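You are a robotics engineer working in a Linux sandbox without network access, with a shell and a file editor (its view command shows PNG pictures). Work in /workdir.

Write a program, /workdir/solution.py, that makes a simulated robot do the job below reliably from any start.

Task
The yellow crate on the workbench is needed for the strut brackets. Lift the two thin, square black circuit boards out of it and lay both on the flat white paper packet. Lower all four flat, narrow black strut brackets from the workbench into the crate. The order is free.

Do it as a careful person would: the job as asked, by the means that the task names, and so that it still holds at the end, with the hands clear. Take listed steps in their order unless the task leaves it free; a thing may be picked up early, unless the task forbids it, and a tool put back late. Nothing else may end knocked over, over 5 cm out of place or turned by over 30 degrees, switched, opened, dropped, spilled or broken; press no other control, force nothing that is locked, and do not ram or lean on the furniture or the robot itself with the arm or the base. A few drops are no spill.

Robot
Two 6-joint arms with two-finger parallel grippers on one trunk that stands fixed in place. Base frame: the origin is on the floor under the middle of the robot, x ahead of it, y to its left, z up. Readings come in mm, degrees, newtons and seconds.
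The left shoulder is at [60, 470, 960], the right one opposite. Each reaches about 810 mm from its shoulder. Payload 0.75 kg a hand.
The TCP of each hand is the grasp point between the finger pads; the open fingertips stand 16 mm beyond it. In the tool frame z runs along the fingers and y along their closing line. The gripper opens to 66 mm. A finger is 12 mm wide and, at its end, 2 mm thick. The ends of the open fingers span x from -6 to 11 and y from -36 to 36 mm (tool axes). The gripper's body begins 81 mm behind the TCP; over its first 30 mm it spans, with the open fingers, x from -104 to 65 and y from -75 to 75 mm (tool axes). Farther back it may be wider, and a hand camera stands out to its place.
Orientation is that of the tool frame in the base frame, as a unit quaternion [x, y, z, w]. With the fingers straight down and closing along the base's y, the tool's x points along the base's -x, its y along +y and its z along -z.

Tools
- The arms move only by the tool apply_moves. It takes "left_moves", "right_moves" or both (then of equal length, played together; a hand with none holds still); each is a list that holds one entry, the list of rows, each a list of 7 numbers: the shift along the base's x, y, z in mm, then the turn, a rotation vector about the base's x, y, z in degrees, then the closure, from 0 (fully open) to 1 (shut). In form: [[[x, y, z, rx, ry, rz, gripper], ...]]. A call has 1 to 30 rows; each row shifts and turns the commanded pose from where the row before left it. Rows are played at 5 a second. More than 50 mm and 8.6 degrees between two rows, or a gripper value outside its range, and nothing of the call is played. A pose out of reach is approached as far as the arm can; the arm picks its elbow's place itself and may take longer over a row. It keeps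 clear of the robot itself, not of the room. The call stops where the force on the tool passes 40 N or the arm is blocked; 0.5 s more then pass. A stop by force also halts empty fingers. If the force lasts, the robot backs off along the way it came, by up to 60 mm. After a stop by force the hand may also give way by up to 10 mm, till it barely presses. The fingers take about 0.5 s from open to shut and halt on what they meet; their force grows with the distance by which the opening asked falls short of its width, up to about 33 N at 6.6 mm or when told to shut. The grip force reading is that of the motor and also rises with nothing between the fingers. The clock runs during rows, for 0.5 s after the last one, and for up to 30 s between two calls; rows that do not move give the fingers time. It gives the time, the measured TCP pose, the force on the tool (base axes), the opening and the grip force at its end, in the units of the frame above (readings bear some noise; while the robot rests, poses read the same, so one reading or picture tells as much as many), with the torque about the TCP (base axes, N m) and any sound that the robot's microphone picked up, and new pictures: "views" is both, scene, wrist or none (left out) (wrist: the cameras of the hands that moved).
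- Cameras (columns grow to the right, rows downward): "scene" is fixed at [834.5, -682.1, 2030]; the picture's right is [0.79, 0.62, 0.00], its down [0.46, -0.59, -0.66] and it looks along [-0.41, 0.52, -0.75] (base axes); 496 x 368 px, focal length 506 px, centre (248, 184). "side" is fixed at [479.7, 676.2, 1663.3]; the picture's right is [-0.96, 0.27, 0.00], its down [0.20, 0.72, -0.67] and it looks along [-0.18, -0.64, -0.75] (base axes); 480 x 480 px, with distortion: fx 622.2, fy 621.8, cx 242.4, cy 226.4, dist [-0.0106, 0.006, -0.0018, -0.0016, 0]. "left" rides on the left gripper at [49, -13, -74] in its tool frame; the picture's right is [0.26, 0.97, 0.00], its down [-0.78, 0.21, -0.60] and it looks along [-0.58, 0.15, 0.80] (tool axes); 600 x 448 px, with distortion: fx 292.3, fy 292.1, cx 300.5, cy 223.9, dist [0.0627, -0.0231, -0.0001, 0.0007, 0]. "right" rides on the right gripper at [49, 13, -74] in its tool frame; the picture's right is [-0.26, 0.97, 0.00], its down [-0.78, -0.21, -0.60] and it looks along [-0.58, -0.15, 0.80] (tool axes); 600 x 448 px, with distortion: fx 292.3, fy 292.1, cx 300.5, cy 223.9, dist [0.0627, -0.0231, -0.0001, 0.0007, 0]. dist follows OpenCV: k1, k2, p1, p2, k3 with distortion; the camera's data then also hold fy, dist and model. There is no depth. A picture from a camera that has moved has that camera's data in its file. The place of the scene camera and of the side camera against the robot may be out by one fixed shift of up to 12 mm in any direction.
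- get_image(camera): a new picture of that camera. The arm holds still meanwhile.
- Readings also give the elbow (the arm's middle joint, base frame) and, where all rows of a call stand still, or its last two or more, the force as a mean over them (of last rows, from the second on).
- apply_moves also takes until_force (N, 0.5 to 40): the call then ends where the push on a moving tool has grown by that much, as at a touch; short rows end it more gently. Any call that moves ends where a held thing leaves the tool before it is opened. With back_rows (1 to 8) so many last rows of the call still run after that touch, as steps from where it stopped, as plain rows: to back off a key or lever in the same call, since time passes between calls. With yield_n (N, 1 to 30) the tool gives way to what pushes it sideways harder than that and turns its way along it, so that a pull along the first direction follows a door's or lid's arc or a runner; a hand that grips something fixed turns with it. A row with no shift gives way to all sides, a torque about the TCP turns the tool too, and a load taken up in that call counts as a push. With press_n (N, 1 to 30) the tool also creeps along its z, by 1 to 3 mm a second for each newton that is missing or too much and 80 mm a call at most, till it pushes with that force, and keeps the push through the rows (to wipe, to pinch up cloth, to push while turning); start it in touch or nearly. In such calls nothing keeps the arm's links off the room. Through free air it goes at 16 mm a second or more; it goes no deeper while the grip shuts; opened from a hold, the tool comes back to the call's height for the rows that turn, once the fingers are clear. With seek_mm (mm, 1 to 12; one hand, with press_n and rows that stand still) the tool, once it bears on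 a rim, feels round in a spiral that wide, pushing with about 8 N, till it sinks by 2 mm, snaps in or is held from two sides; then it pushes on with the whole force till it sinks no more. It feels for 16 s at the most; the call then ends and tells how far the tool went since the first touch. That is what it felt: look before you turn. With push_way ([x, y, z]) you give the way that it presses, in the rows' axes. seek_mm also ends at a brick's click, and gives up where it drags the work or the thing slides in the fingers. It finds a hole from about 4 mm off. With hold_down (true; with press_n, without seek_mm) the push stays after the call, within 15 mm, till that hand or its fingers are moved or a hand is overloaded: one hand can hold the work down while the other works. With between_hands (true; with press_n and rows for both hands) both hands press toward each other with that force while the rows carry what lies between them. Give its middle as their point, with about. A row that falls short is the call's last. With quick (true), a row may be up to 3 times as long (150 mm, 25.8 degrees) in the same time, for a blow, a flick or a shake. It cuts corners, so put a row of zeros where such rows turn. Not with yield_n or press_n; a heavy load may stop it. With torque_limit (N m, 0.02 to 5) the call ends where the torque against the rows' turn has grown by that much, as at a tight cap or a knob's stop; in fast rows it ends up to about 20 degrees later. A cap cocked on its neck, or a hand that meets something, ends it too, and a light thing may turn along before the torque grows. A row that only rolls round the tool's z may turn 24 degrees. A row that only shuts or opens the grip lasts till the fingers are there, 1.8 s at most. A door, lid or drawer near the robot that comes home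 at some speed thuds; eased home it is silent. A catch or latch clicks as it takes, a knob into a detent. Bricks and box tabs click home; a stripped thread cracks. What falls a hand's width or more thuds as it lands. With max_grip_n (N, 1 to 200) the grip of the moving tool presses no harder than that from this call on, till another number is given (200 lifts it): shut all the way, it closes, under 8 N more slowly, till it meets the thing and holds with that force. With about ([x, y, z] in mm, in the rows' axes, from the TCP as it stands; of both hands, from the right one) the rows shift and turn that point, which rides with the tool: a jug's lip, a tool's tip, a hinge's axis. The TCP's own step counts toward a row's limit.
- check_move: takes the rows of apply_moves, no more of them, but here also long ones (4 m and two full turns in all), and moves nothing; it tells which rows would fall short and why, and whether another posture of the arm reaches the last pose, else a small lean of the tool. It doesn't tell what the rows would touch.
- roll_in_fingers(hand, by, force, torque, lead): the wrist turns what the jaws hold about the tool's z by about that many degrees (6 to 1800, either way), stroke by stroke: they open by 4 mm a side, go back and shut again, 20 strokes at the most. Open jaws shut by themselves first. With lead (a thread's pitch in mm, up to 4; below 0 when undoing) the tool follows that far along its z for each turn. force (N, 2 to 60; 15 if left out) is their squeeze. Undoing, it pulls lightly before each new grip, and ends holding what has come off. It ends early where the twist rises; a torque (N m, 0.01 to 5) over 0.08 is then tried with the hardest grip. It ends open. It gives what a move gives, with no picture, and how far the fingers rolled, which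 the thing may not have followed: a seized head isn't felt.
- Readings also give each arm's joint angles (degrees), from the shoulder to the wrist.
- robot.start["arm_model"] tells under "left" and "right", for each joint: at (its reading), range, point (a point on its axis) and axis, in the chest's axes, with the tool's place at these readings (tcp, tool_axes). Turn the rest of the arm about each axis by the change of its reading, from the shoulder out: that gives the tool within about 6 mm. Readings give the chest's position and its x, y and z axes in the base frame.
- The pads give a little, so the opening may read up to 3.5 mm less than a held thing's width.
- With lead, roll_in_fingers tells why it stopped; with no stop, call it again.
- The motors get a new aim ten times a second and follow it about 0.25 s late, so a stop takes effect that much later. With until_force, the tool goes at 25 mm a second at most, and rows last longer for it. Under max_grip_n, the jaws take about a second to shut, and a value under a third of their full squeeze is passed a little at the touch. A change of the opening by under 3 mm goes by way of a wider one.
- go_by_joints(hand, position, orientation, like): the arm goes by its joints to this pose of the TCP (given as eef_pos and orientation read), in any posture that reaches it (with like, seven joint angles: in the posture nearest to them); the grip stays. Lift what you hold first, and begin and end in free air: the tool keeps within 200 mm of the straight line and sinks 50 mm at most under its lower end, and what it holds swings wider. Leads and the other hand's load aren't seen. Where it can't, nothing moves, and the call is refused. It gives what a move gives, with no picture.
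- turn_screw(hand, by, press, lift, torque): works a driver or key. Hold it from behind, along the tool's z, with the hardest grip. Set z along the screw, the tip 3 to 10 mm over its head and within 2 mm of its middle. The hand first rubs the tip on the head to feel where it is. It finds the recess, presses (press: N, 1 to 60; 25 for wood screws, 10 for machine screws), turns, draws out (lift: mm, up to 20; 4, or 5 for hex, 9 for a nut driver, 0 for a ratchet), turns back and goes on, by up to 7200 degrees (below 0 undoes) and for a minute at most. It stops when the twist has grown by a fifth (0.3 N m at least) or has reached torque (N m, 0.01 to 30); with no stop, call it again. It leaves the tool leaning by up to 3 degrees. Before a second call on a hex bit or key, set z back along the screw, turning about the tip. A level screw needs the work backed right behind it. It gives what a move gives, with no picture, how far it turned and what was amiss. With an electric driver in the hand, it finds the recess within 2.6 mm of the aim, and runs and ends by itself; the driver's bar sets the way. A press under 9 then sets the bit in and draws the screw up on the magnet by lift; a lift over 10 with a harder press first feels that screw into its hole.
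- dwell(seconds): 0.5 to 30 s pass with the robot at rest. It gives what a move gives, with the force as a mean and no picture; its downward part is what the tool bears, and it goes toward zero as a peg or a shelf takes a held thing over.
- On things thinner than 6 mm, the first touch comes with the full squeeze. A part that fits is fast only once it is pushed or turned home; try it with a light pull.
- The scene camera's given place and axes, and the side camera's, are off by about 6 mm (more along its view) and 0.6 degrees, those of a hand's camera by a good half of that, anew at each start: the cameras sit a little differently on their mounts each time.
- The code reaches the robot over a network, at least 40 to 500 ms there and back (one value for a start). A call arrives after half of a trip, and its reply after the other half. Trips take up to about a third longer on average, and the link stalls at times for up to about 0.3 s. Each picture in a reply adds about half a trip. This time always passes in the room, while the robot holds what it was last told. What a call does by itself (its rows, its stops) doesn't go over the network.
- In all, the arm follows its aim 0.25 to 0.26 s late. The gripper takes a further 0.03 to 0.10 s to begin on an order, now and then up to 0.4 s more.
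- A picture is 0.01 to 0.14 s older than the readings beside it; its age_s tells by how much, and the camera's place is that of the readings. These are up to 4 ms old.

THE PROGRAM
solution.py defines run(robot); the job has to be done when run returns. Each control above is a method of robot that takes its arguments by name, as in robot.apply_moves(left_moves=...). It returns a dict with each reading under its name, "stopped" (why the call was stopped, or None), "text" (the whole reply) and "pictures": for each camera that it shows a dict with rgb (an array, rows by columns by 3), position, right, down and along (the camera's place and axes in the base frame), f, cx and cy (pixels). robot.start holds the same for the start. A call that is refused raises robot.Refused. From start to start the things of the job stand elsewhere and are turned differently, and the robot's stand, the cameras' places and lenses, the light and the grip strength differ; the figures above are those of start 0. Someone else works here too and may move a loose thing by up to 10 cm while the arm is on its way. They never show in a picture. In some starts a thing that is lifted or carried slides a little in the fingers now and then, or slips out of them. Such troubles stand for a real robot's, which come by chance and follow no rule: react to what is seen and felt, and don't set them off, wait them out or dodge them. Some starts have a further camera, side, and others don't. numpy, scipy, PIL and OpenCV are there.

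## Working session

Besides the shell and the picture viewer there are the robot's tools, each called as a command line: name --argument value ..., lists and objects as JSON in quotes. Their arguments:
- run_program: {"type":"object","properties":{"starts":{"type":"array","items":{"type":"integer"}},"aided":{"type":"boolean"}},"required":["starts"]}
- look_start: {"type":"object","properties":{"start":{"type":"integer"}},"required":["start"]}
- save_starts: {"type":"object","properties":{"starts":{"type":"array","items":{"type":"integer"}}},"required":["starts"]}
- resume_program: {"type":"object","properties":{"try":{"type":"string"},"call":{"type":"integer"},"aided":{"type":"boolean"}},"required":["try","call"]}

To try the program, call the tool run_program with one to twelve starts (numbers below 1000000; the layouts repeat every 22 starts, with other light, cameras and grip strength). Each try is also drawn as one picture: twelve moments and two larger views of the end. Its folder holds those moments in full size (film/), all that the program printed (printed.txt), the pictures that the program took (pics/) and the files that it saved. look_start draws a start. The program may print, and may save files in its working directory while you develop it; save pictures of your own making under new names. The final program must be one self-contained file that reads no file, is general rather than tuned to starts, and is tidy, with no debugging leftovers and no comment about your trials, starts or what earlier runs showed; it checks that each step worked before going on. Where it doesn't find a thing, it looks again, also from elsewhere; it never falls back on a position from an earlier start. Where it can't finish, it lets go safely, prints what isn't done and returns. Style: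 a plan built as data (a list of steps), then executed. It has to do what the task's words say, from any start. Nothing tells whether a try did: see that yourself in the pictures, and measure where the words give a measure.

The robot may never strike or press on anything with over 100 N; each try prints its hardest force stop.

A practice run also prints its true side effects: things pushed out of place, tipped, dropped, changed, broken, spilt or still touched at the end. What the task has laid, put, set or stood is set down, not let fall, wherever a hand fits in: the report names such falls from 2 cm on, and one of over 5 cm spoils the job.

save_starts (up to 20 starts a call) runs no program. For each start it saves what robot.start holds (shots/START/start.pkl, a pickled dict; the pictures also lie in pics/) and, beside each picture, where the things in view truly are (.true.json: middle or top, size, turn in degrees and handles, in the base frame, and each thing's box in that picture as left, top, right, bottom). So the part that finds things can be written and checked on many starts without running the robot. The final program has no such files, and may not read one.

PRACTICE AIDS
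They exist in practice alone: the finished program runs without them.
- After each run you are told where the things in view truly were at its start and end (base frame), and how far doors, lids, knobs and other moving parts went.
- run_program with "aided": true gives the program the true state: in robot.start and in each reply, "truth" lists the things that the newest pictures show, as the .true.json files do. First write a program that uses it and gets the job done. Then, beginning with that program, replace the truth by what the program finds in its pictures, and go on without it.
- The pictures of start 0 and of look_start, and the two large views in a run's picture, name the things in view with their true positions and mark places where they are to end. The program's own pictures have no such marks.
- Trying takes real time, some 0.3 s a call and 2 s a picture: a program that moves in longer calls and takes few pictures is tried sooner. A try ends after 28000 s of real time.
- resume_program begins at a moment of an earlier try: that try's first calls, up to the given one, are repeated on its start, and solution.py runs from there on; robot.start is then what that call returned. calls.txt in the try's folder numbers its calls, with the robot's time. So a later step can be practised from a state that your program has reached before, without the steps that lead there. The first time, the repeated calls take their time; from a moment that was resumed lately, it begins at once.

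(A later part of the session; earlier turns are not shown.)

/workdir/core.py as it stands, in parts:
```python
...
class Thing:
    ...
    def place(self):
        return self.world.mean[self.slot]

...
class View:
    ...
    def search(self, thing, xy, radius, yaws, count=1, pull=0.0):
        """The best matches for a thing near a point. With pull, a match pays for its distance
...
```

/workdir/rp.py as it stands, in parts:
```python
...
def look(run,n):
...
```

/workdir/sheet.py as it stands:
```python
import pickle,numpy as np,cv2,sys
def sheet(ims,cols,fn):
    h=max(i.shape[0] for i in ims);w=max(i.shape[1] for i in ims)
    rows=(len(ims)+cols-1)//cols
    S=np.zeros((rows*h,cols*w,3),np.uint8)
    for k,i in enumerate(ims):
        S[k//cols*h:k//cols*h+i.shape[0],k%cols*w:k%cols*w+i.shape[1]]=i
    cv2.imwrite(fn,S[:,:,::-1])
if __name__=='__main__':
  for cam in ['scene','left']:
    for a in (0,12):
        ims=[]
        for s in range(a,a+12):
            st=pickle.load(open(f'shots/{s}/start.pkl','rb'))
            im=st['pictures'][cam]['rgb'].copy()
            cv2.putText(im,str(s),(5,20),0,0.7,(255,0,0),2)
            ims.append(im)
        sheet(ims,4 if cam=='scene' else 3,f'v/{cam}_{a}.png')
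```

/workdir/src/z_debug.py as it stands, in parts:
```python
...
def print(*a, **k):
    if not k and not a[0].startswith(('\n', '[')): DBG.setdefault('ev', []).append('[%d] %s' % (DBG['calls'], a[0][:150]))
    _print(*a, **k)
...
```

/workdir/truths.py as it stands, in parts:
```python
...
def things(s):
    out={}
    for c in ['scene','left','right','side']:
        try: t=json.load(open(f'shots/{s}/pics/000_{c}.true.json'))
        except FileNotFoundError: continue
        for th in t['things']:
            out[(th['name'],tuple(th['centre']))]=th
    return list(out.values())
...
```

run_program --starts '[8,23,16,17]'

```text
start 8: the program ran to its end; ended at 235 s after 136 calls; force stops 0; side effects: none; picture: runs/022_start8/film.png
truly, at the start (base frame, mm): square sensor board middle [414.0, 30.0, 907.0], turned -90.0 degrees; white packet middle [635.0, -160.0, 902.0], turned -172.0 degrees; square sensor board middle [465.0, 30.0, 908.0], turned -90.0 degrees; strut bracket middle [477.0, -103.0, 904.0], turned 141.0 degrees; yellow crate middle [439.0, 30.0, 936.0], turned -90.0 degrees; strut bracket middle [522.0, -90.0, 904.0], turned -126.0 degrees; strut bracket middle [520.0, -133.0, 904.0], turned -127.0 degrees; strut bracket middle [469.0, -156.0, 904.0], turned -124.0 degrees
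truly, at the end (base frame, mm): square sensor board middle [623.0, -193.0, 907.0], turned -76.0 degrees; white packet middle [635.0, -160.0, 902.0], turned -172.0 degrees; square sensor board middle [622.0, -137.0, 907.0], turned -72.0 degrees; strut bracket middle [477.0, -103.0, 904.0], turned 141.0 degrees; yellow crate middle [436.0, -10.0, 935.0], turned -89.0 degrees; strut bracket middle [522.0, -90.0, 904.0], turned -126.0 degrees; strut bracket middle [520.0, -133.0, 904.0], turned -127.0 degrees; strut bracket middle [415.0, -22.0, 908.0], turned 177.0 degrees; lock nut middle [607.0, 42.0, 902.0], turned -90.0 degrees; nut bag middle [598.0, 84.0, 909.0], turned -63.0 degrees; round pod lid middle [853.0, -18.0, 1014.0], turned -62.0 degrees; parachute pod middle [853.0, -18.0, 955.0], turned -62.0 degrees
 File "solution.py", line 1532, in run
    try: _run(Proxy(robot))
         ~~~~^^^^^^^^^^^^^^
  File "solution.py", line 1458, in run
    action()
    ~~~~~~^^
  File "solution.py", line 1421, in <lambda>
    steps = [Step(words.format(number), lambda: job.transfer(kind, target),
                                                ~~~~~~~~~~~~^^^^^^^^^^^^^^
  File "solution.py", line 1331, in transfer
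    self.pick(self.waiting(kind, target))
    ~~~~~~~~~^^^^^^^^^^^^^^^^^^^^^^^^^^^^
  File "solution.py", line 1288, in pick
    aim = self.approach(parts, self.planner.grasps)
  File "solution.py", line 1476, in g
    r = f(self, *a, **k)
  File "solution.py", line 1193, in approach
    thing = self.find(things)[0]
            ~~~~~~~~~^^^^^^^^
  File "solution.py", line 1230, in find
    last = things[0].xy
           ~~~~~~^^^
IndexError: list index out of range





























































































































































































































































































































































































































































































































































































































































































































































































































































































































































































































































































































































































































































































































































































































































































































































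[84] SHIFT bracket by [-47.  12. -10.] load False
[105] SHIFT crate by [ 6. 37.  5.] load True
[136 235s] real time 542 cpu 26

start 23: the program ran to its end; ended at 1287 s after 619 calls; force stops 0; side effects: none; picture: runs/022_start23/film.png
truly, at the start (base frame, mm): square sensor board middle [414.0, -70.0, 907.0], turned -90.0 degrees; white packet middle [627.0, -196.0, 902.0], turned -108.0 degrees; square sensor board middle [465.0, -70.0, 908.0], turned -90.0 degrees; strut bracket middle [477.0, -203.0, 904.0], turned 141.0 degrees; yellow crate middle [439.0, -70.0, 936.0], turned -90.0 degrees; strut bracket middle [522.0, -190.0, 904.0], turned -126.0 degrees; strut bracket middle [520.0, -234.0, 904.0], turned -127.0 degrees; strut bracket middle [469.0, -257.0, 904.0], turned -124.0 degrees
truly, at the end (base frame, mm): square sensor board middle [632.0, -193.0, 910.0], turned -117.0 degrees; white packet middle [661.0, -210.0, 902.0], turned -102.0 degrees; square sensor board middle [650.0, -224.0, 907.0], turned 158.0 degrees; strut bracket middle [410.0, -83.0, 908.0], turned 179.0 degrees; yellow crate middle [438.0, -68.0, 935.0], turned -88.0 degrees; strut bracket middle [469.0, -80.0, 911.0], turned 180.0 degrees; strut bracket middle [468.0, -54.0, 908.0], turned -178.0 degrees; strut bracket middle [412.0, -55.0, 908.0], turned 178.0 degrees





































































































































































































































































































































































































































































































































































































































































































































































































































































































































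[27] SHIFT packet by [-12. -52.   4.] load True
[29] lay board 1 on the packet: stopped in row 9 (right hand): the held thing left the tool; the commanded pose is now the measured one
[46] SHIFT board by [-52. -30.  16.] load False
[65] SHIFT board by [-28.  -3.  12.] load False
[68] lay board 1 on the packet: the board keeps turning up elsewhere
[98] SHIFT board by [-64. -44.  -7.] load False
[113] lay board 1 on the packet: the board keeps turning up elsewhere
[117] SHIFT board by [ 12. -89. -15.] load False
[157] lay board 1 on the packet: the board keeps turning up elsewhere
[163] SHIFT board by [-55. -32. -12.] load False
[196] SHIFT board by [ 40. -78. -17.] load False
[199] lay board 1 on the packet: the board keeps turning up elsewhere
[251] lay board 1 on the packet: the board keeps turning up elsewhere
[268] SHIFT board by [-21. -31. -12.] load False
[287] lay board 2 on the packet: stopped in row 15 (right hand): the held thing left the tool; the commanded pose is now the measured one
[308] lay board 2 on the packet: stopped in row 13 (right hand): the held thing left the tool; the commanded pose is now the measured one
[313] SHIFT board by [ 48. -65. -24.] load False
[348] SHIFT packet by [ 14. -30. -24.] load True
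[380] SHIFT packet by [-17.  20.  19.] load True
[401] SHIFT bracket by [ 37. -11.   0.] load False
[440] SHIFT bracket by [ 64. -67.  13.] load False
[492] SHIFT crate by [45. 78. 19.] load True
[522] SHIFT board by [-81. -52.  24.] load False
[548] SHIFT packet by [-61. -24.  14.] load True
[619] The job is done.
[619 1287s] real time 2871 cpu 103

start 16: the program ran to its end; ended at 461 s after 257 calls; force stops 0; side effects: none; picture: runs/022_start16/film.png
truly, at the start (base frame, mm): square sensor board middle [364.0, -70.0, 907.0], turned -90.0 degrees; white packet middle [583.0, -278.0, 902.0], turned -163.0 degrees; square sensor board middle [415.0, -70.0, 908.0], turned -90.0 degrees; strut bracket middle [427.0, -203.0, 904.0], turned 141.0 degrees; yellow crate middle [389.0, -70.0, 936.0], turned -90.0 degrees; strut bracket middle [472.0, -190.0, 904.0], turned -126.0 degrees; strut bracket middle [470.0, -233.0, 904.0], turned -127.0 degrees; strut bracket middle [419.0, -256.0, 904.0], turned -124.0 degrees; nut bag middle [548.0, -16.0, 909.0], turned -63.0 degrees
truly, at the end (base frame, mm): square sensor board middle [577.0, -249.0, 907.0], turned -70.0 degrees; white packet middle [587.0, -278.0, 902.0], turned -162.0 degrees; square sensor board middle [597.0, -309.0, 907.0], turned -73.0 degrees; strut bracket middle [351.0, -54.0, 908.0], turned -176.0 degrees; yellow crate middle [387.0, -70.0, 935.0], turned -88.0 degrees; strut bracket middle [359.0, -85.0, 908.0], turned -174.0 degrees; strut bracket middle [418.0, -54.0, 908.0], turned -179.0 degrees; strut bracket middle [418.0, -83.0, 908.0], turned -178.0 degrees; cap screw middle [438.0, -782.0, 902.0], turned 111.0 degrees
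 63 [ 430 -191 1098   35    4    0] ksssssss pa0.84/0.59 bo0.68/1.00 bo0.68/0.81 br0.61/0.98 br0.53/0.81 br0.54/0.50 br0.61/0.41
[253 453s]   move 1 [ 548.5 -286.  1020.    20.5    5.9    0. ] off [-1.   2.1 -7.2  0.1 -1.1 -0.1] lead [ 0. -1.  0.]
[254 453s] look 64 [ 547 -285 1012   21    5    0] kssskkkk pa0.84/0.74 bo0.71/1.00 bo0.71/1.00
[255 457s]   move 1 [ 351.4  -95.6 1070.    51.5    1.2    0. ] off [ 2.3 -2.7  2.  -0.2  0.2  0. ] lead [-0.5  0.4 -0.4]
[256 457s] look 65 [ 354  -95 1072   51    1    0] ssksssss cr0.89/0.81 pa0.81/0.37 bo0.67/0.99 br0.77/0.96 br0.77/0.91 br0.85/0.91 br0.69/0.99
[257 461s]   move 1 [ 300.  -469.9 1140.     0.     0.     0. ] off [-5.4  0.1  9.2  0.   2.6  0. ] lead [-0.8 -0.1  0.1]
The job is done.





























































































































































































































































































































































































































































































































































































































































































































































































































































































































































































































































































































































































































































































































































































































































































































































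[63] SHIFT bracket by [-99.   5.  -7.] load False
[85] SHIFT crate by [  1. -22.   9.] load True
[106] SHIFT bracket by [28.  2.  1.] load False
[212] SHIFT packet by [ 43. -37.   0.] load True
[257] The job is done.
[257 461s] real time 1157 cpu 35

start 17: the program ran to its end; ended at 447 s after 266 calls; force stops 0; side effects: none; picture: runs/022_start17/film.png
truly, at the start (base frame, mm): square sensor board middle [364.0, -20.0, 907.0], turned -90.0 degrees; white packet middle [581.0, -148.0, 902.0], turned 78.0 degrees; square sensor board middle [415.0, -20.0, 908.0], turned -90.0 degrees; strut bracket middle [427.0, -153.0, 904.0], turned 141.0 degrees; yellow crate middle [389.0, -20.0, 936.0], turned -90.0 degrees; strut bracket middle [472.0, -140.0, 904.0], turned -126.0 degrees; strut bracket middle [470.0, -183.0, 904.0], turned -127.0 degrees; strut bracket middle [419.0, -206.0, 904.0], turned -124.0 degrees
truly, at the end (base frame, mm): square sensor board middle [547.0, -153.0, 907.0], turned -21.0 degrees; white packet middle [580.0, -151.0, 902.0], turned 78.0 degrees; square sensor board middle [598.0, -165.0, 907.0], turned 12.0 degrees; strut bracket middle [426.0, -8.0, 908.0], turned -175.0 degrees; yellow crate middle [389.0, -21.0, 935.0], turned -89.0 degrees; strut bracket middle [357.0, -35.0, 908.0], turned 179.0 degrees; strut bracket middle [364.0, -6.0, 908.0], turned -177.0 degrees; strut bracket middle [423.0, -36.0, 908.0], turned -175.0 degrees; cap screw middle [438.0, -732.0, 902.0], turned 111.0 degrees; hex driver middle [372.0, -757.0, 909.0], turned 73.0 degrees; hex driver middle [489.0, -765.0, 908.0], turned 4.0 degrees; cap screw middle [447.0, -798.0, 919.0], turned -84.0 degrees; cap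 screw middle [461.0, -806.0, 919.0], turned 7.0 degrees; cap screw middle [445.0, -813.0, 915.0], turned 55.0 degrees; cap screw middle [454.0, -813.0, 918.0], turned 80.0 degrees; cap screw middle [451.0, -820.0, 920.0], turned 82.0 degrees
  10    0] ssssssss cr0.91/0.40 pa0.84/0.61 bo0.67/0.99 bo0.79/0.71 br0.67/0.36 br0.59/0.82 br0.54/0.72 br0.65/0.56
[262 439s]   move 1 [ 535.8 -178.5 1020.    31.2   13.     0. ] off [-2.4  0.2 -3.   0.2 -0.9 -0.2] lead [ 0.1 -0.9 -0.6]
[263 439s] look 69 [ 534 -179 1015   32   12    0] kssskkkk pa0.84/0.75 bo0.81/0.99 bo0.74/0.99
[264 442s]   move 1 [ 348.6  -66.3 1070.    53.8    7.7    0. ] off [ 1.6  0.5  1.  -0.3  0.4  0.2] lead [ 0.  -0.5 -0.1]
[265 442s] look 70 [ 349  -64 1073   54    8    0] ssssssss cr0.83/0.83 pa0.84/0.68 bo0.68/0.97 bo0.67/0.96 br0.75/0.81 br0.68/0.97 br0.63/0.85 br0.58/0.95
[266 446s]   move 1 [ 300.1 -469.9 1140.     0.     0.     0. ] off [-2.5 -1.3  6.4  0.3  1.5 -0. ] lead [-1.2 -0.2 -0.1]
The job is done.






























































































































































































































































































































































































































































































































































































































































































































































































































































































































































































































































































































































































































































































































































































































































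






























































































[12] SHIFT crate by [-88.  43. -16.] load False
[31] SHIFT packet by [-50. -30.  -2.] load True
[152] SHIFT crate by [-23.   0.  18.] load True
[186] SHIFT crate by [ 27. -14. -12.] load True
[266] The job is done.
[266 446s] real time 1123 cpu 49
```

```bash
cd /workdir && grep -v '^$' runs/022_start8/printed.txt | sed -n '/SHIFT crate/,$p' | cut -c1-200 | head -70
```

```text
SHIFT crate by [ 6. 37.  5.] load True
[106 188s]   move 1 [416.8   3.2 995.    5.7  20.4  10.1] off [-0.8  2.1 -2.2  0.   0.5  0.2] lead [ 0.6 -1.9  0.5]
[107 188s] look 26 [416   5 994   6  21  11] -kkks--k br0.81/0.40
[108 192s]   move 1 [ 329.9   59.7 1040.    52.    25.2    0. ] off [-0.5  0.4  4.8 -0.3  0.4  0.4] lead [-1.8 -1.5  0.2]
[109 192s] look 27 [ 329   59 1045   52   26    0] -kkkk--k 
[110 194s]   move 1 [ 338.7   59.8 1030.    52.    24.6    0. ] off [-0.8  0.3 -2.2  0.5 -0.4 -0.2] lead [ 0.7 -1.7  0.1]
[111 194s] look 28 [ 338   59 1028   52   24    0] -kkkk--k 
[112 198s]   move 1 [ 336.7   73.3 1030.     7.    39.9    0. ] off [-1.3  1.4 -1.6 -0.3  0.3  0.6] lead [ 1.4 -3.5  1.4]
[113 198s]   discovered crate 0 [430.7  -0.9  50. ]
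[113 198s] look 29 [ 335   75 1029    7   40    1] sks-k--k bo0.56/1.00
[114 202s]   move 1 [ 392.3  -47.5 1035.    51.8   11.4    0. ] off [ 1.5 -0.3 -2.8  0.  -0.5 -0. ] lead [ 0.4 -1.3  0.4]
[115 202s]   discovered bracket 6 [ 481.  -103.6 -217.5]
[115 202s] look 30 [ 393  -47 1031   52   11    0] -kk-s-ss br0.86/0.98 br0.80/0.97
[116 205s]   move 1 [ 314.6   42.4 1040.    51.8   20.5    0. ] off [ 0.4 -0.3  0.7  0.6 -0.5  0.1] lead [-0.1 -0.1 -0.8]
[117 205s] look 31 [ 315   43 1041   52   20    0] -kk-k-kk 
[118 207s]   move 1 [ 325.    44.1 1030.    51.8   20.5    0. ] off [0.8 2.1 1.8 0.1 0.4 0. ] lead [-0.1  0.3 -0.4]
[119 207s] look 32 [ 324   46 1032   52   21    0] -kk-k-kk 
[120 211s]   move 1 [ 337.5   72.2 1030.     6.8   40.     0. ] off [-1.5 -1.3 -0.5 -0.1  0.1  0.3] lead [ 1.3 -3.1  1.2]
[121 211s]   discovered crate 0 [426.    3.7  25. ]
[121 211s] look 33 [ 335   72 1030    7   40    0] s-k-k-kk 
[122 214s]   move 1 [410.  -27.4 995.   -0.5  14.5   6.5] off [ 0.2 -5.1 -3.7  0.6 -0.1 -1.1] lead [-1.4 -1.4  0.7]
[123 214s] look 34 [410 -32 992   0  15   5] s-k-k-kk cr0.89/0.23
[124 218s]   move 5 [414.4 -27.6 947.7  -0.6  10.9   1.8] off [-1.3 -1.2 -3.9  0.4  0.  -0.3] lead [ 1.4 -3.2  1.6]
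[125 218s] look 35 [413 -29 944   0  11   1] k-k-k-kk 
[126 220s]   move 2 [416.3 -25.3 933.7  -0.6   9.9   0.6] off [-1.  -1.1 -3.   0.3 -0.3 -0. ] lead [ 1.6 -3.7  1.9]
[127 222s]   settled [ 1.8  0.6 12.7 -0.2  1.   1.1] lead [ 1.5 -3.4  1.4]
[127 222s]  aim crate 0 [418.2 -22.9 905.7  -0.6   9.   -0.6] cost 1.4
[129 225s]   touch 0.4 off [ 2.4  1.4  0.4 -0.4  0.5  0.4] lead [ 2.1 -3.1  1.6] F [-12.9, -19.0, 2.9]
[131 227s]   opening 20.4 20.0 0.0
[132 230s]   move 7 [413.6 -30.3 995.   -1.4  14.8   6.7] off [-0.2 -0.7 -0.5 -0.2 -0.2 -0.3] lead [-1.4 -1.8  0.9]
[133 230s] look 36 [413 -31 995  -2  15   6] s-k-kskk cr0.91/0.27 br0.83/0.86
[133 230s] PLACED 440,-11,0 639,-162,-82 626,-196,13 625,-139,17 523,-134,-127 419,-21,178 480,-103,-219 525,-91,-126
[134 233s]   move 1 [ 556.7 -198.8 1040.    28.    18.2    0. ] off [ 2.6 -1.   0.1 -0.1 -0.2  0.5] lead [ 0.3 -1.3  0.4]
[135 235s]   opening 66.0 66.0 0.1
[136 235s]   discovered packet 1 [ 638.4 -163.2  -85. ]
[136 235s]   discovered board 3 [ 627.4 -138.2   20. ]
[136 235s] look 37 [ 559 -199 1038   28   18    0] kssskkks bo0.75/1.00 br0.83/0.41
Traceback (most recent call last):
  File "solution.py", line 1532, in run
    try: _run(Proxy(robot))
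         ~~~~^^^^^^^^^^^^^^
  File "solution.py", line 1458, in run
    action()
    ~~~~~~^^
  File "solution.py", line 1421, in <lambda>
    steps = [Step(words.format(number), lambda: job.transfer(kind, target),
                                                ~~~~~~~~~~~~^^^^^^^^^^^^^^
  File "solution.py", line 1331, in transfer
    self.pick(self.waiting(kind, target))
    ~~~~~~~~~^^^^^^^^^^^^^^^^^^^^^^^^^^^^
  File "solution.py", line 1288, in pick
    aim = self.approach(parts, self.planner.grasps)
  File "solution.py", line 1476, in g
    r = f(self, *a, **k)
  File "solution.py", line 1193, in approach
    thing = self.find(things)[0]
            ~~~~~~~~~^^^^^^^^
  File "solution.py", line 1230, in find
    last = things[0].xy
           ~~~~~~^^^
IndexError: list index out of range
[84] SHIFT bracket by [-47.  12. -10.] load False
[105] SHIFT crate by [ 6. 37.  5.] load True
[136 235s] real time 542 cpu 26
```

```bash
cd /workdir && grep -v '^$' runs/022_start23/printed.txt | sed -n '/SHIFT packet by \[-12/,/SHIFT board by \[-64/p' | cut -c1-190 | head -110
```

```text
SHIFT packet by [-12. -52.   4.] load True
[28 57s]   move 7 [469.7 -70.4 995.    0.6  16.5   6.4] off [-0.   0.6  0.7  0.2 -0.1 -0.1] lead [-2.1 -0.9  0.4]
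[29 57s]   STOP stopped in row 9 (right hand): the held thing left the tool; the commanded pose is now the measured one None
lay board 1 on the packet: stopped in row 9 (right hand): the held thing left the tool; the commanded pose is now the measured one
[31 64s]   move 1 [ 410.8  -97.  1035.    46.2    5.5    0. ] off [ 3.7  1.5 17.2 -0.5  1.8  0.8] lead [ 0.1  1.6 -0.9]
[32 66s]   opening 66.0 65.9 0.0
[33 66s]   discovered board 3 [ 465.2 -157.9    5. ]
[33 66s] look 9 [ 414  -94 1053   45    7    1] skssskss cr0.84/0.71 bo0.89/1.00 br0.83/0.95 br0.83/0.96 br0.85/0.73
[34 71s]   move 1 [ 468.3 -160.4  995.    96.5    7.7    0. ] off [ 2.7 -3.6 14.4 -0.3  1.2  0.7] lead [-1.3  4.6 -3.8]
[35 74s]   opening 49.0 49.3 0.1
[36 74s] look 10 [ 472 -159 1008   97    9    0] skkkkksk cr0.96/0.58 br0.80/0.59
[37 78s]   move 5 [ 469.  -159.3  942.6   96.6    7.7    0. ] off [ 1.7 -2.5 13.7  0.5  0.6 -0.1] lead [-0.9  3.1 -3.3]
[38 78s] look 11 [ 471 -156  955   97    9    0] kkkssksk bo0.59/0.93 br0.80/0.20 br0.81/0.66
[39 81s]   move 3 [ 468.9 -160.   928.6   96.6    7.7    0. ] off [ 2.3 -1.3 11.2  0.3  0.4 -0.1] lead [-0.8  3.2 -3.5]
[41 85s]   settled [ 1.2 -0.9 14.3  0.8  0.8 -1.2] lead [-1.6  2.8 -3.4]
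[42 85s] look 12 [ 470 -158  914   97    9   -1] kkkksksk br0.89/0.35 br0.81/0.76
[43 88s]   move 6 [ 470.1 -157.9  995.    97.4    8.5   -0.9] off [ 2.8 -3.6  5.7 -0.3  0.5 -0.6] lead [-1.3  3.1 -3.3]
[44 91s]   move 1 [ 413.1  -93.6 1035.    46.7    6.6    0. ] off [ 5.9 -1.7  9.9 -0.   3.1 -0.9] lead [-0.1  1.8 -1. ]
[45 93s]   opening 66.0 65.9 0.0
[46 93s]   discovered board 3 [ 466.4 -157.6    5. ]
[46 93s] look 13 [ 418  -90 1048   46   10   -1] skssskss cr0.87/0.67 bo0.90/0.96 br0.85/0.75 br0.82/0.96 br0.87/0.59
SHIFT board by [-52. -30.  16.] load False
[47 98s]   move 1 [ 417.5 -189.7  995.   113.     7.7    0. ] off [-0.  -1.6  2.4 -0.4  0.3  0.2] lead [-2.8  3.9 -3.7]
[48 102s]   opening 49.0 50.9 0.0
[49 102s]   discovered board 3 [ 467.4 -158.1    5. ]
[49 102s] look 14 [ 418 -194  995  112    8    1] skkssksk cr0.94/0.53 br0.92/0.56 br0.84/0.84
[50 107s]   move 1 [ 412.4  -91.9 1035.    46.8    6.6    0. ] off [ 3.1 -0.4  2.4  0.1  2.  -0.7] lead [ 0.6  0.7 -0.5]
[51 109s]   opening 66.0 65.9 0.1
[52 109s] look 15 [ 414  -86 1039   47    9   -1] skssskss cr0.87/0.67 bo0.89/1.00 bo0.67/0.96 br0.85/0.83 br0.83/0.94 br0.89/0.51
[53 113s]   move 1 [ 468.6 -158.8  995.    96.3    7.7    0. ] off [ 2.4 -0.6 -2.2 -0.5  0.5  0.9] lead [-0.6  2.7 -2.9]
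[54 116s]   opening 49.0 49.0 0.0
[55 116s] look 16 [ 470 -158  991   96    8    1] skkskksk cr0.97/0.52 bo0.52/0.96 br0.77/0.65
[56 120s]   move 5 [ 469.  -158.9  942.6   96.6    7.7    0. ] off [-2.4  2.3 -1.1  0.   0.1  0.4] lead [-0.1  2.6 -2.9]
[57 120s] look 17 [ 467 -161  941   97    8    1] kkkssksk bo0.57/0.92 br0.89/0.38 br0.86/0.77
[58 123s]   move 2 [ 469.3 -159.   928.6   96.4    7.7    0. ] off [-0.7  1.1 -0.6  0.   0.2  0.2] lead [ 0.1  2.3 -2.7]
[60 126s]   settled [ 0.2 -0.8 11.3  0.4  0.5 -1.3] lead [-1.2  2.7 -3.2]
[61 126s] look 18 [ 470 -158  912   97    8   -1] kkkksksk br0.90/0.38 br0.86/0.77
[62 130s]   move 6 [ 470.2 -158.3  995.    96.8    8.1   -1.1] off [ 2.1 -2.4  2.2  0.1 -0.  -0.2] lead [-3.2  3.7 -3.7]
[63 133s]   move 1 [ 407.8  -90.1 1035.    46.7    6.4    0. ] off [ 4.4  1.3 -3.2  0.2  1.6 -0.9] lead [ 0.4  1.1 -0.8]
[64 135s]   opening 66.0 65.9 0.0
[65 135s]   discovered board 3 [ 466.1 -157.5    5. ]
[65 135s] look 19 [ 410  -85 1035   47    8   -1] skssskss cr0.83/0.68 bo0.89/1.00 br0.84/0.95 br0.82/0.96 br0.88/0.48
SHIFT board by [-28.  -3.  12.] load False
[66 140s]   move 1 [ 441.6 -161.6  995.   108.2    7.7    0. ] off [ 0.4 -1.  -1.2 -0.6  0.5  0.7] lead [-0.4  3.5 -3.4]
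[67 144s]   opening 49.0 49.3 0.2
[68 144s] look 20 [ 442 -163  988  108    8    1] skkssksk cr0.92/0.47 bo0.53/0.95 br0.88/0.24 br0.79/0.57
lay board 1 on the packet: the board keeps turning up elsewhere
[69 148s]   move 1 [ 412.8  -91.8 1035.    46.8    6.6    0. ] off [ 4.9 -1.1 -1.1  0.2  1.9 -0.6] lead [ 0.5  0.8 -0.5]
[70 150s]   opening 66.0 65.9 0.1
[71 150s] look 21 [ 417  -86 1037   47    8   -1] skssskss cr0.86/0.67 bo0.90/1.00 bo0.68/0.96 br0.85/0.80 br0.84/0.95 br0.83/0.51
[72 155s]   move 1 [ 469.5 -158.1  995.    96.6    7.7    0. ] off [ 3.1 -0.9 -2.6 -0.2  0.1  0.7] lead [-0.8  3.  -3.3]
[73 158s]   opening 49.0 54.1 0.1
[74 158s] look 22 [ 471 -156  991   97    8    1] skkskksk cr0.96/0.56 bo0.52/0.96 br0.81/0.62
[75 163s]   move 5 [ 469.7 -158.2  942.6   96.7    7.7    0. ] off [-2.4  1.4  0.3  0.2  0.2  0.2] lead [-0.   2.6 -3.2]
[76 163s] look 23 [ 468 -160  942   97    8    0] kkkssksk bo0.58/0.92 br0.84/0.37 br0.87/0.76
[77 166s]   move 2 [ 470.1 -158.2  928.6   96.4    7.7    0. ] off [ 0.1 -0.7  1.5 -0.1  0.4 -0.2] lead [ 0.2  2.6 -2.9]
[78 168s]   settled [ 0.4 -0.2 11.7  0.1  0.5 -0.9] lead [-1.4  2.6 -3.2]
[79 168s] look 24 [ 470 -157  912   96    8   -1] kkkksksk br0.89/0.38 br0.87/0.77
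[80 171s]   move 6 [ 470.3 -157.4  995.    96.5    8.2   -0.8] off [ 2.5 -2.9 -2.4  0.  -0.1 -0.1] lead [-0.8  3.1 -3.2]
[81 174s]   move 1 [ 408.3  -89.4 1035.    46.7    6.4    0. ] off [ 4.4  0.8  0.3  0.1  1.6 -0.9] lead [-0.2  2.  -1.2]
[82 176s]   opening 66.0 65.9 0.0
[83 176s]   discovered board 3 [ 466.7 -156.4    5. ]
[83 176s] look 25 [ 411  -85 1038   47    8   -1] skssskss cr0.84/0.68 bo0.89/1.00 br0.85/0.96 br0.83/0.93 br0.88/0.52
[84 180s]   move 1 [ 470.2 -157.8  995.    96.7    7.7    0. ] off [ 0.5  1.   0.5 -0.5  0.2  0.8] lead [-0.7  3.  -3.2]
[85 184s]   opening 49.0 51.5 0.0
[86 184s] look 26 [ 470 -159  994   97    8    1] skkssksk cr0.96/0.54 bo0.51/0.97 br0.86/0.20 br0.78/0.67
[87 188s]   move 5 [ 470.2 -157.7  942.6   96.9    7.7    0. ] off [-0.5 -0.6  4.2  0.2  0.5 -0.4] lead [-0.2  3.  -3.1]
[88 188s] look 27 [ 470 -157  946   97    8    0] kkkssksk bo0.53/0.94 br0.89/0.32 br0.87/0.72
[89 191s]   move 2 [ 470.6 -158.   928.6   96.7    7.7    0. ] off [ 0.1  0.   0.6 -0.1  0.3  0.4] lead [-0.4  3.3 -3.5]
[93 197s]   settled [ 1.8 -1.5 15.9  0.4  1.  -1.6] lead [-1.2  1.6 -2.7]
[94 197s] look 28 [ 472 -156  916   97    9   -1] kkkksksk br0.89/0.34 br0.90/0.73
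[95 201s]   move 6 [ 472.2 -155.5  995.    97.1    8.7   -1.4] off [ 0.4 -3.9  0.  -0.7 -0.1 -0.2] lead [-0.7  2.8 -3. ]
[96 204s]   move 1 [ 407.2  -90.1 1035.    46.7    6.6    0. ] off [ 4.3  0.3  2.8  0.3  1.9 -0.9] lead [ 0.1  1.6 -1. ]
[97 206s]   opening 66.0 65.6 0.1
[98 206s]   discovered board 3 [ 467.8 -156.6    5. ]
[98 206s] look 29 [ 410  -86 1041   47    8   -1] skssskss cr0.83/0.68 bo0.89/1.00 br0.86/0.95 br0.82/0.96 br0.87/0.57
SHIFT board by [-64. -44.  -7.] load False
[27] SHIFT packet by [-12. -52.   4.] load True
[29] lay board 1 on the packet: stopped in row 9 (right hand): the held thing left the tool; the commanded pose is now the measured one
[46] SHIFT board by [-52. -30.  16.] load False
[65] SHIFT board by [-28.  -3.  12.] load False
[68] lay board 1 on the packet: the board keeps turning up elsewhere
[98] SHIFT board by [-64. -44.  -7.] load False
```

```bash
cd /workdir && cat sh.py && python3 sh.py 022_start23 15 16 17 18 && cat rp.py
```

```text
import sys,cv2,glob
from sheet import sheet
d=sys.argv[1];ns=[int(x) for x in sys.argv[2:]]
ims=[cv2.imread(f'runs/{d}/o{n:03d}.jpg')[:,:,::-1] for n in ns]
if len(ims)>4: ims=[cv2.resize(i,(450,336),interpolation=cv2.INTER_AREA) for i in ims]
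sheet(ims,3 if len(ims)>4 else 2,'v/s.png')
"""replay of one look of a run: returns view, world, arm as they were before observe"""
import pickle, numpy as np, cv2
from core import *
np.set_printoptions(precision=2,suppress=True,linewidth=200)
class R: pass
_c={}
def load(run):
    if run not in _c:
        _c.clear();_c[run]=(pickle.load(open(f'/workdir/runs/{run}/log.pkl','rb')),pickle.load(open(f'/workdir/runs/{run}/looks.pkl','rb')))
    return _c[run]
def look(run,n):
    L,K=load(run);k=K[n-1];r=R();r.start=L[0][2];w=World();a=Arm(r,k['side'],w)
    w.mean=k['mean'].copy();w.spread=k['spread'].copy()
    for t,kn in zip(w.things,k['known']): t.known=kn
    a.joints=k['joints'];a.opening=k['opening'];a.eye=k['eye'];a.eye_checked=True
    if k['load']: a.load=Load(w.things[k['load'][0]],*k['load'][1:3])
    f=[q for q in K if q['side']==k['side']][0]
    v=View(L[k['call']][2]['pictures'][k['side']],View(L[f['call']][2]['pictures'][k['side']]).tint)
    v.eye,v.axes=a.eye,a.eye_axes
    a.blank_out_hand(v)
    a.place_camera(v)
    return v,w,a
```

View /workdir/v/s.png

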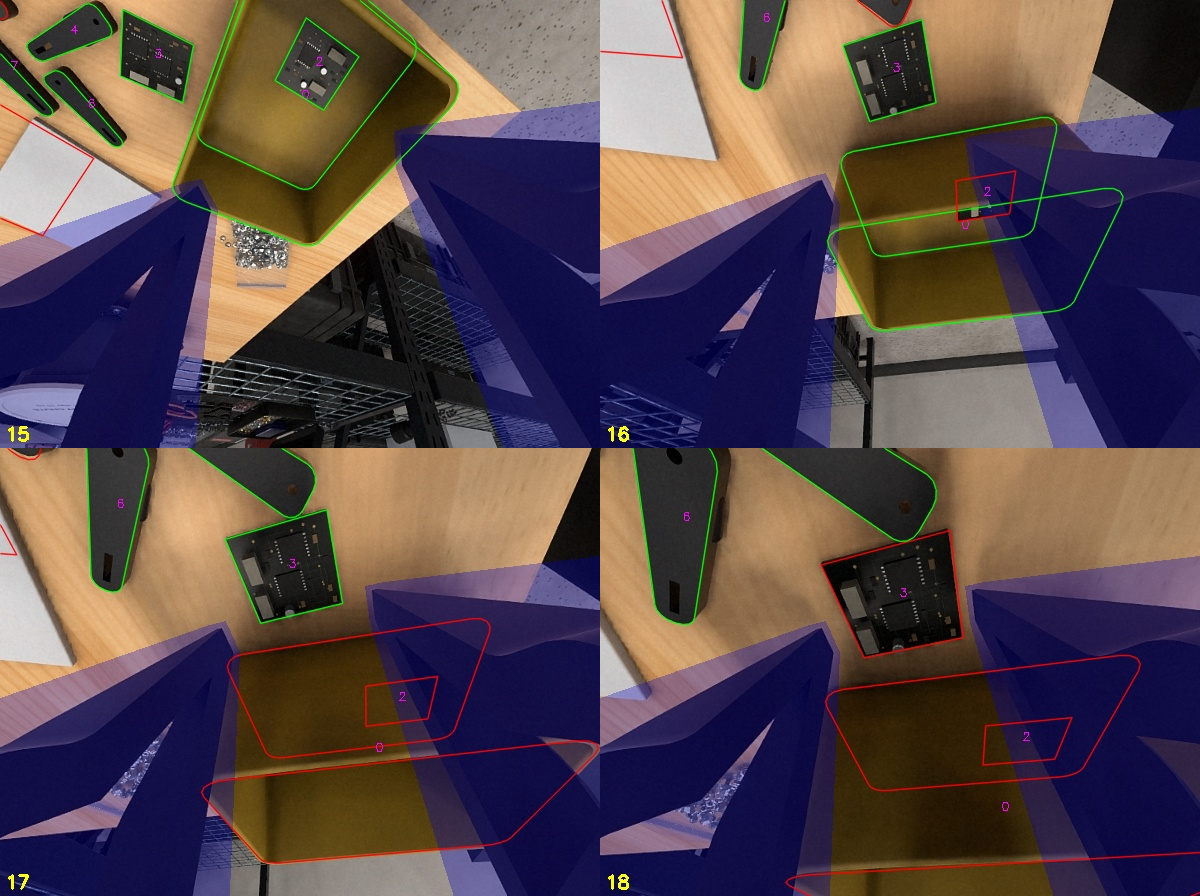

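```bash
cd /workdir && cat > t12.py <<'E'
from rp import *
from sheet import sheet
ims=[]
for n in (16,18):
    v,w,a=look('022_start23',n)
    print(n,'level',v.level,'tint',v.tint)
    ims+= [v.rgb.astype(np.uint8), np.dstack([v.dark*255,v.wood*255,v.yellow*255]).astype(np.uint8)]
    t=w.things[3]
    m=v.search(t,t.xy,12,t.place[2]+np.arange(-4,5)*4.)[0];print(m)
    for p in [(300,130),(300,125),(330,120),(300,70),(280,60),(100,100),(400,100)] if n==16 else [(300,215),(280,225),(350,205),(300,150),(290,130),(200,150),(450,100),(250,140)]:
        c=cv2.GaussianBlur(v.rgb,(0,0),1.5)[p[1],p[0]];print(p,c,(c[2]+2)/(c[0]+2),c[1]/v.level,v.dark[p[1],p[0]],v.wood[p[1],p[0]],v.yellow[p[1],p[0]])
sheet(ims,2,'v/s.png')
E
python3 t12.py
```

```text
16 level 159.80289 tint 0.94529325
Match(place=array([ 467.59, -158.73,    6.3 ]), quality=np.float32(0.5179553), in_view=np.float32(0.9630448))
(300, 130) [74.37 52.64 32.47] 0.45138937 0.32941753 1.0 0.0 0.0
(300, 125) [80.94 57.4  36.61] 0.46551698 0.35917255 1.0 0.0 0.0
(330, 120) [82.46 58.6  37.14] 0.46337032 0.36672568 1.0 0.0 0.0
(300, 70) [32.31 32.65 29.62] 0.9214971 0.20433816 1.0 0.0 0.0
(280, 60) [38.98 38.22 35.96] 0.926134 0.2391864 1.0 0.0 0.0
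(100, 100) [120.85 102.82  89.62] 0.745777 0.64342296 0.9321341 0.06786591 0.0
(400, 100) [94.33 67.34 42.14] 0.45826715 0.4213944 0.7044997 0.29550028 0.0
18 level 128.60248 tint 0.94529325
Match(place=array([ 470.33, -161.93,    6.39]), quality=np.float32(0.46389645), in_view=np.float32(0.8341793))
(300, 215) [67.32 47.61 29.81] 0.45893705 0.37023383 0.9795344 0.020465612 0.0
(280, 225) [53.   35.91 20.05] 0.40085852 0.27926746 0.7491768 0.0 0.2508232
(350, 205) [73.75 51.75 31.62] 0.4438212 0.4023789 0.7572613 0.24273872 0.0
(300, 150) [26.34 26.32 24.44] 0.9328656 0.20466861 1.0 0.0 0.0
(290, 130) [26.3  25.15 23.82] 0.91239107 0.1955637 1.0 0.0 0.0
(200, 150) [139.34 106.74  74.9 ] 0.5440803 0.83003736 0.0 1.0 0.0
(450, 100) [146.38 112.85  80.54] 0.55623215 0.87747383 0.0 1.0 0.0
(250, 140) [80.99 75.17 66.1 ] 0.82049847 0.5844923 0.3333828 0.43857023 0.0
```

View /workdir/v/s.png

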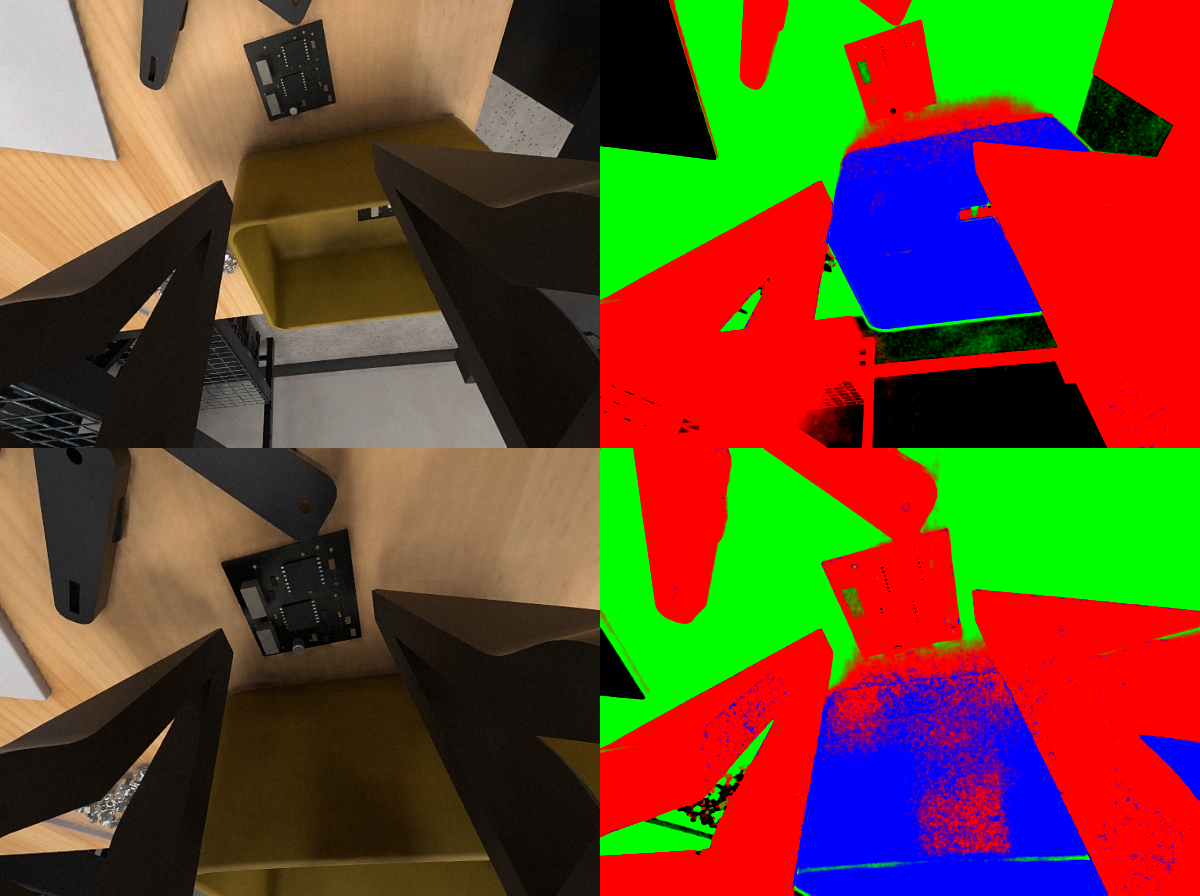

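```bash
cd /workdir && grep -v '^$' runs/022_start23/printed.txt | awk '/^\[251 /{f=1} /^\[400 /{f=0} f' | grep -v ' move \|opening\|settled' | cut -c1-170 | head -120
```

```text
[251 522s] look 77 [ 472 -155  917   97    8   -1] kkkksksk br0.83/0.35 br0.84/0.74
lay board 1 on the packet: the board keeps turning up elsewhere
[255 531s]   discovered board 3 [ 467.6 -154.     5. ]
[255 531s] look 78 [ 411  -86 1041   47    9   -1] ssssskss cr0.87/0.68 pa0.93/0.36 bo0.88/1.00 br0.86/0.94 br0.83/0.98 br0.88/0.56
[258 538s] look 79 [ 474 -156  993   97    8    0] skkskksk cr0.94/0.52 bo0.51/0.96 br0.82/0.64
[260 543s] look 80 [ 471 -156  943   98    8    0] kkkssksk bo0.56/0.93 br0.85/0.31 br0.81/0.73
[264 549s] look 81 [ 472 -155  913   97    8   -1] kkkksksk br0.82/0.37 br0.83/0.77
[268 557s]   discovered board 3 [ 468.4 -154.2    5. ]
[268 557s] look 82 [ 409  -87 1042   47    8   -1] ssssskss cr0.85/0.69 pa0.91/0.37 bo0.88/1.00 br0.85/0.96 br0.81/0.98 br0.87/0.60
SHIFT board by [-21. -31. -12.] load False
[271 564s] look 83 [ 452 -188  996   85    9    0] skksskss cr0.94/0.56 bo0.63/0.95 br0.92/0.80 br0.86/0.96 br0.89/0.71
[274 570s] look 84 [ 411  -83 1039   46    7   -1] skssskss cr0.82/0.68 bo0.88/1.00 bo0.68/0.97 br0.86/0.91 br0.82/0.97 br0.88/0.54
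[277 578s] look 85 [ 471 -155  992   97    8    1] skkssksk cr0.94/0.55 bo0.52/0.95 br0.86/0.16 br0.82/0.65
[279 582s] look 86 [ 469 -159  941   98    8    1] kkkssksk bo0.56/0.94 br0.87/0.36 br0.87/0.77
[282 587s] look 87 [ 473 -158  913   97    8   -1] kkkssksk bo0.51/0.84 br0.89/0.40 br0.85/0.79
[282 587s]  aim board 3 [ 471.7 -156.7  900.6   96.8    7.7    0. ] cost 0.4
[285 593s]   touch 0.4 off [-1.6  1.6  0.4  0.5  0.   0. ] lead [ 1.3  2.  -2.9] F [-2.7, -2.7, 12.4]
[286 596s]   grip 39.4 10.5 [ 468.9 -157.3  900.8   97.4    7.8    0.4]
[287 596s]   STOP stopped in row 15 (right hand): the held thing left the tool; the commanded pose is now the measured one None
lay board 2 on the packet: stopped in row 15 (right hand): the held thing left the tool; the commanded pose is now the measured one
[292 609s] look 88 [ 404  -84 1041   48    8   -2] sks-skks cr0.83/0.70 bo0.87/1.00 br0.85/0.98 br0.57/0.59
[295 616s] look 89 [419 -64 994   3  11   0] sks-sskk cr0.86/0.43 bo0.77/0.99 br0.87/0.51 br0.82/0.61
[297 620s] look 90 [422 -67 952   2   8  -1] kks-kkkk bo0.74/1.00
[301 627s] look 91 [422 -66 917   2   8   1] kks-kkkk bo0.81/0.64
[303 631s]  aim board 2 [421.3 -67.3 905.3   1.8   7.1  -0. ] cost 3.0
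[305 635s]   touch 1.3 off [-0.2 -0.9  1.3 -0.1  0.1  0.2] lead [ 1.   2.  -2.9] F [-1.2, 1.2, 8.7]
[306 638s]   grip 39.4 10.0 [421.4 -68.6 906.5   1.8   7.3   0.2]
[308 641s]   STOP stopped in row 13 (right hand): the held thing left the tool; the commanded pose is now the measured one None
lay board 2 on the packet: stopped in row 13 (right hand): the held thing left the tool; the commanded pose is now the measured one
[313 652s]   discovered board 2 [ 458.6 -162.8    5. ]
[313 652s]   discovered board 3 [ 541.6 -183.8  -40. ]
[313 652s] look 92 [ 449 -186 1040   36    0    1] ssssssks cr0.85/0.39 pa0.86/0.52 br0.91/0.80 br0.83/1.00 br0.87/0.89
SHIFT board by [ 48. -65. -24.] load False
[316 659s] look 93 [ 506 -230  987   68    8    2] kk-sssss bo0.67/0.69 br0.51/0.95 br0.86/0.41 br0.53/0.44 br0.90/0.88
[319 665s] look 94 [ 507 -201 1033   31    7    0] ks-sskss pa0.83/0.72 bo0.68/0.65 br0.65/0.63 br0.81/0.42 br0.87/0.92
[322 675s] look 95 [ 547 -188  986   11   12    4] kk-skkss bo0.75/0.67 br0.79/0.27 br0.81/0.66
[324 679s] look 96 [ 547 -193  941   12    8    2] kk-skkss bo0.77/0.59 br0.79/0.36 br0.91/0.78
[327 683s] look 97 [ 548 -190  918   11    7    2] kk-skkss bo0.84/0.30 br0.84/0.39 br0.83/0.86
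[328 686s]  aim board 3 [ 548.7 -190.3  904.6    9.4    6.8    2.5] cost 0.7
[330 691s]   touch 4.5 off [ 0.4  0.6  4.5 -0.3  1.   0.3] lead [ 4.1 -1.5  0.9] F [-9.3, -4.6, 13.2]
[335 702s] look 98 [ 531 -229 1047   27   10    1] ks-skk-s pa0.82/0.91 bo0.67/0.92 br0.91/0.65
[338 709s] look 99 [ 573 -206  990   59   17   -3] ks-skk-k pa0.88/0.75 bo0.66/0.71
[340 714s]   discovered bracket 6 [ 534.3 -181.6 -120. ]
[340 714s] look 100 [ 574 -210  950   59   13   -2] ks-skkss pa0.85/0.48 bo0.67/0.95 br0.84/0.17
[345 723s] look 101 [ 576 -208  915   58   11   -1] kk-skkkk bo0.68/0.86
[345 723s]  aim board 3 [ 573.5 -210.3  900.8   58.1    9.8    0. ] cost 0.1
[347 728s]   touch 3.2 off [ 1.9  1.4  3.2  0.3  0.4 -0.2] lead [ 2.7 -1.2 -0.3] F [-2.4, -1.1, 8.2]
[348 731s]   grip 39.4 9.5 [ 572.4 -206.1  901.6   58.4   10.1    0.1]
SHIFT packet by [ 14. -30. -24.] load True
[350 736s] look 102 [ 652 -225  945  -25   24    5] kk--kkkk 
[356 747s]  aim packet 1 [ 653.7 -224.4  911.8  -24.4   20.9    4.2] cost 3.0
[359 753s]   touch -4.3 off [ 1.6  1.5 -4.3  0.4  0.3 -0.2] lead [ 3.9 -2.7  1.1] F [-21.6, -11.5, 7.0]
[363 758s] look 103 [ 653 -224 1001  -24   31   14] kk-skkkk bo0.69/0.53
[363 758s] PLACED 442,-64,1 680,-233,-35 508,-228,-21 654,-222,-22 482,-202,-577 475,-254,-124 529,-188,-123 525,-234,-129
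[366 765s]   discovered board 2 [ 458.  -163.9    0. ]
[366 765s] look 104 [ 489 -234 1054   29    1    1] ksssssks pa0.73/0.86 bo0.71/1.00 br0.93/0.80 br0.90/0.89 br0.87/1.00
[369 773s] look 105 [ 461 -160  990   91    9    2] sksksksk cr0.96/0.51 bo0.78/0.90 br0.93/0.25 br0.57/0.78
[371 777s] look 106 [ 459 -158  940   91    8    1] kksksksk bo0.78/0.88 br0.87/0.38 br0.68/0.88
[375 783s] look 107 [ 461 -163  912   91    8   -2] kksksksk bo0.76/0.76 br0.87/0.53 br0.68/0.76
[377 788s]  aim board 2 [ 460.6 -165.6  900.6   93.9    7.7    0. ] cost 0.3
[379 791s]   touch -1.8 off [-1.5  1.6 -1.8 -0.  -0.1  0.3] lead [ 2.2  0.5 -1.9] F [-15.4, -10.6, 5.1]
[380 794s]   grip 40.0 9.6 [ 461.3 -167.6  898.8   94.2    7.6   -0. ]
SHIFT packet by [-17.  20.  19.] load True
[382 799s] look 108 [ 614 -188  938    7   25    2] k--kkkkk 
[385 805s]   discovered packet 1 [ 663.8 -206.4  -10. ]
[385 805s] look 109 [ 547  -94 1032   26   29    0] ks-skkkk bo0.76/1.00
[387 809s] look 110 [ 582 -231 1034   24   19    0] kk-kkkkk 
[389 815s] look 111 [ 628 -202  935  -12   25    1] ks-kkkkk pa0.75/0.20
[395 826s]  aim packet 1 [ 630.9 -200.3  909.4  -12.9   24.2    2.4] cost 4.9
[397 830s]   touch -1.9 off [-0.8 -3.9 -1.9  0.1 -0.1 -0.8] lead [ 3.7 -2.5  1.2] F [-1.0, 0.0, 12.5]
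```

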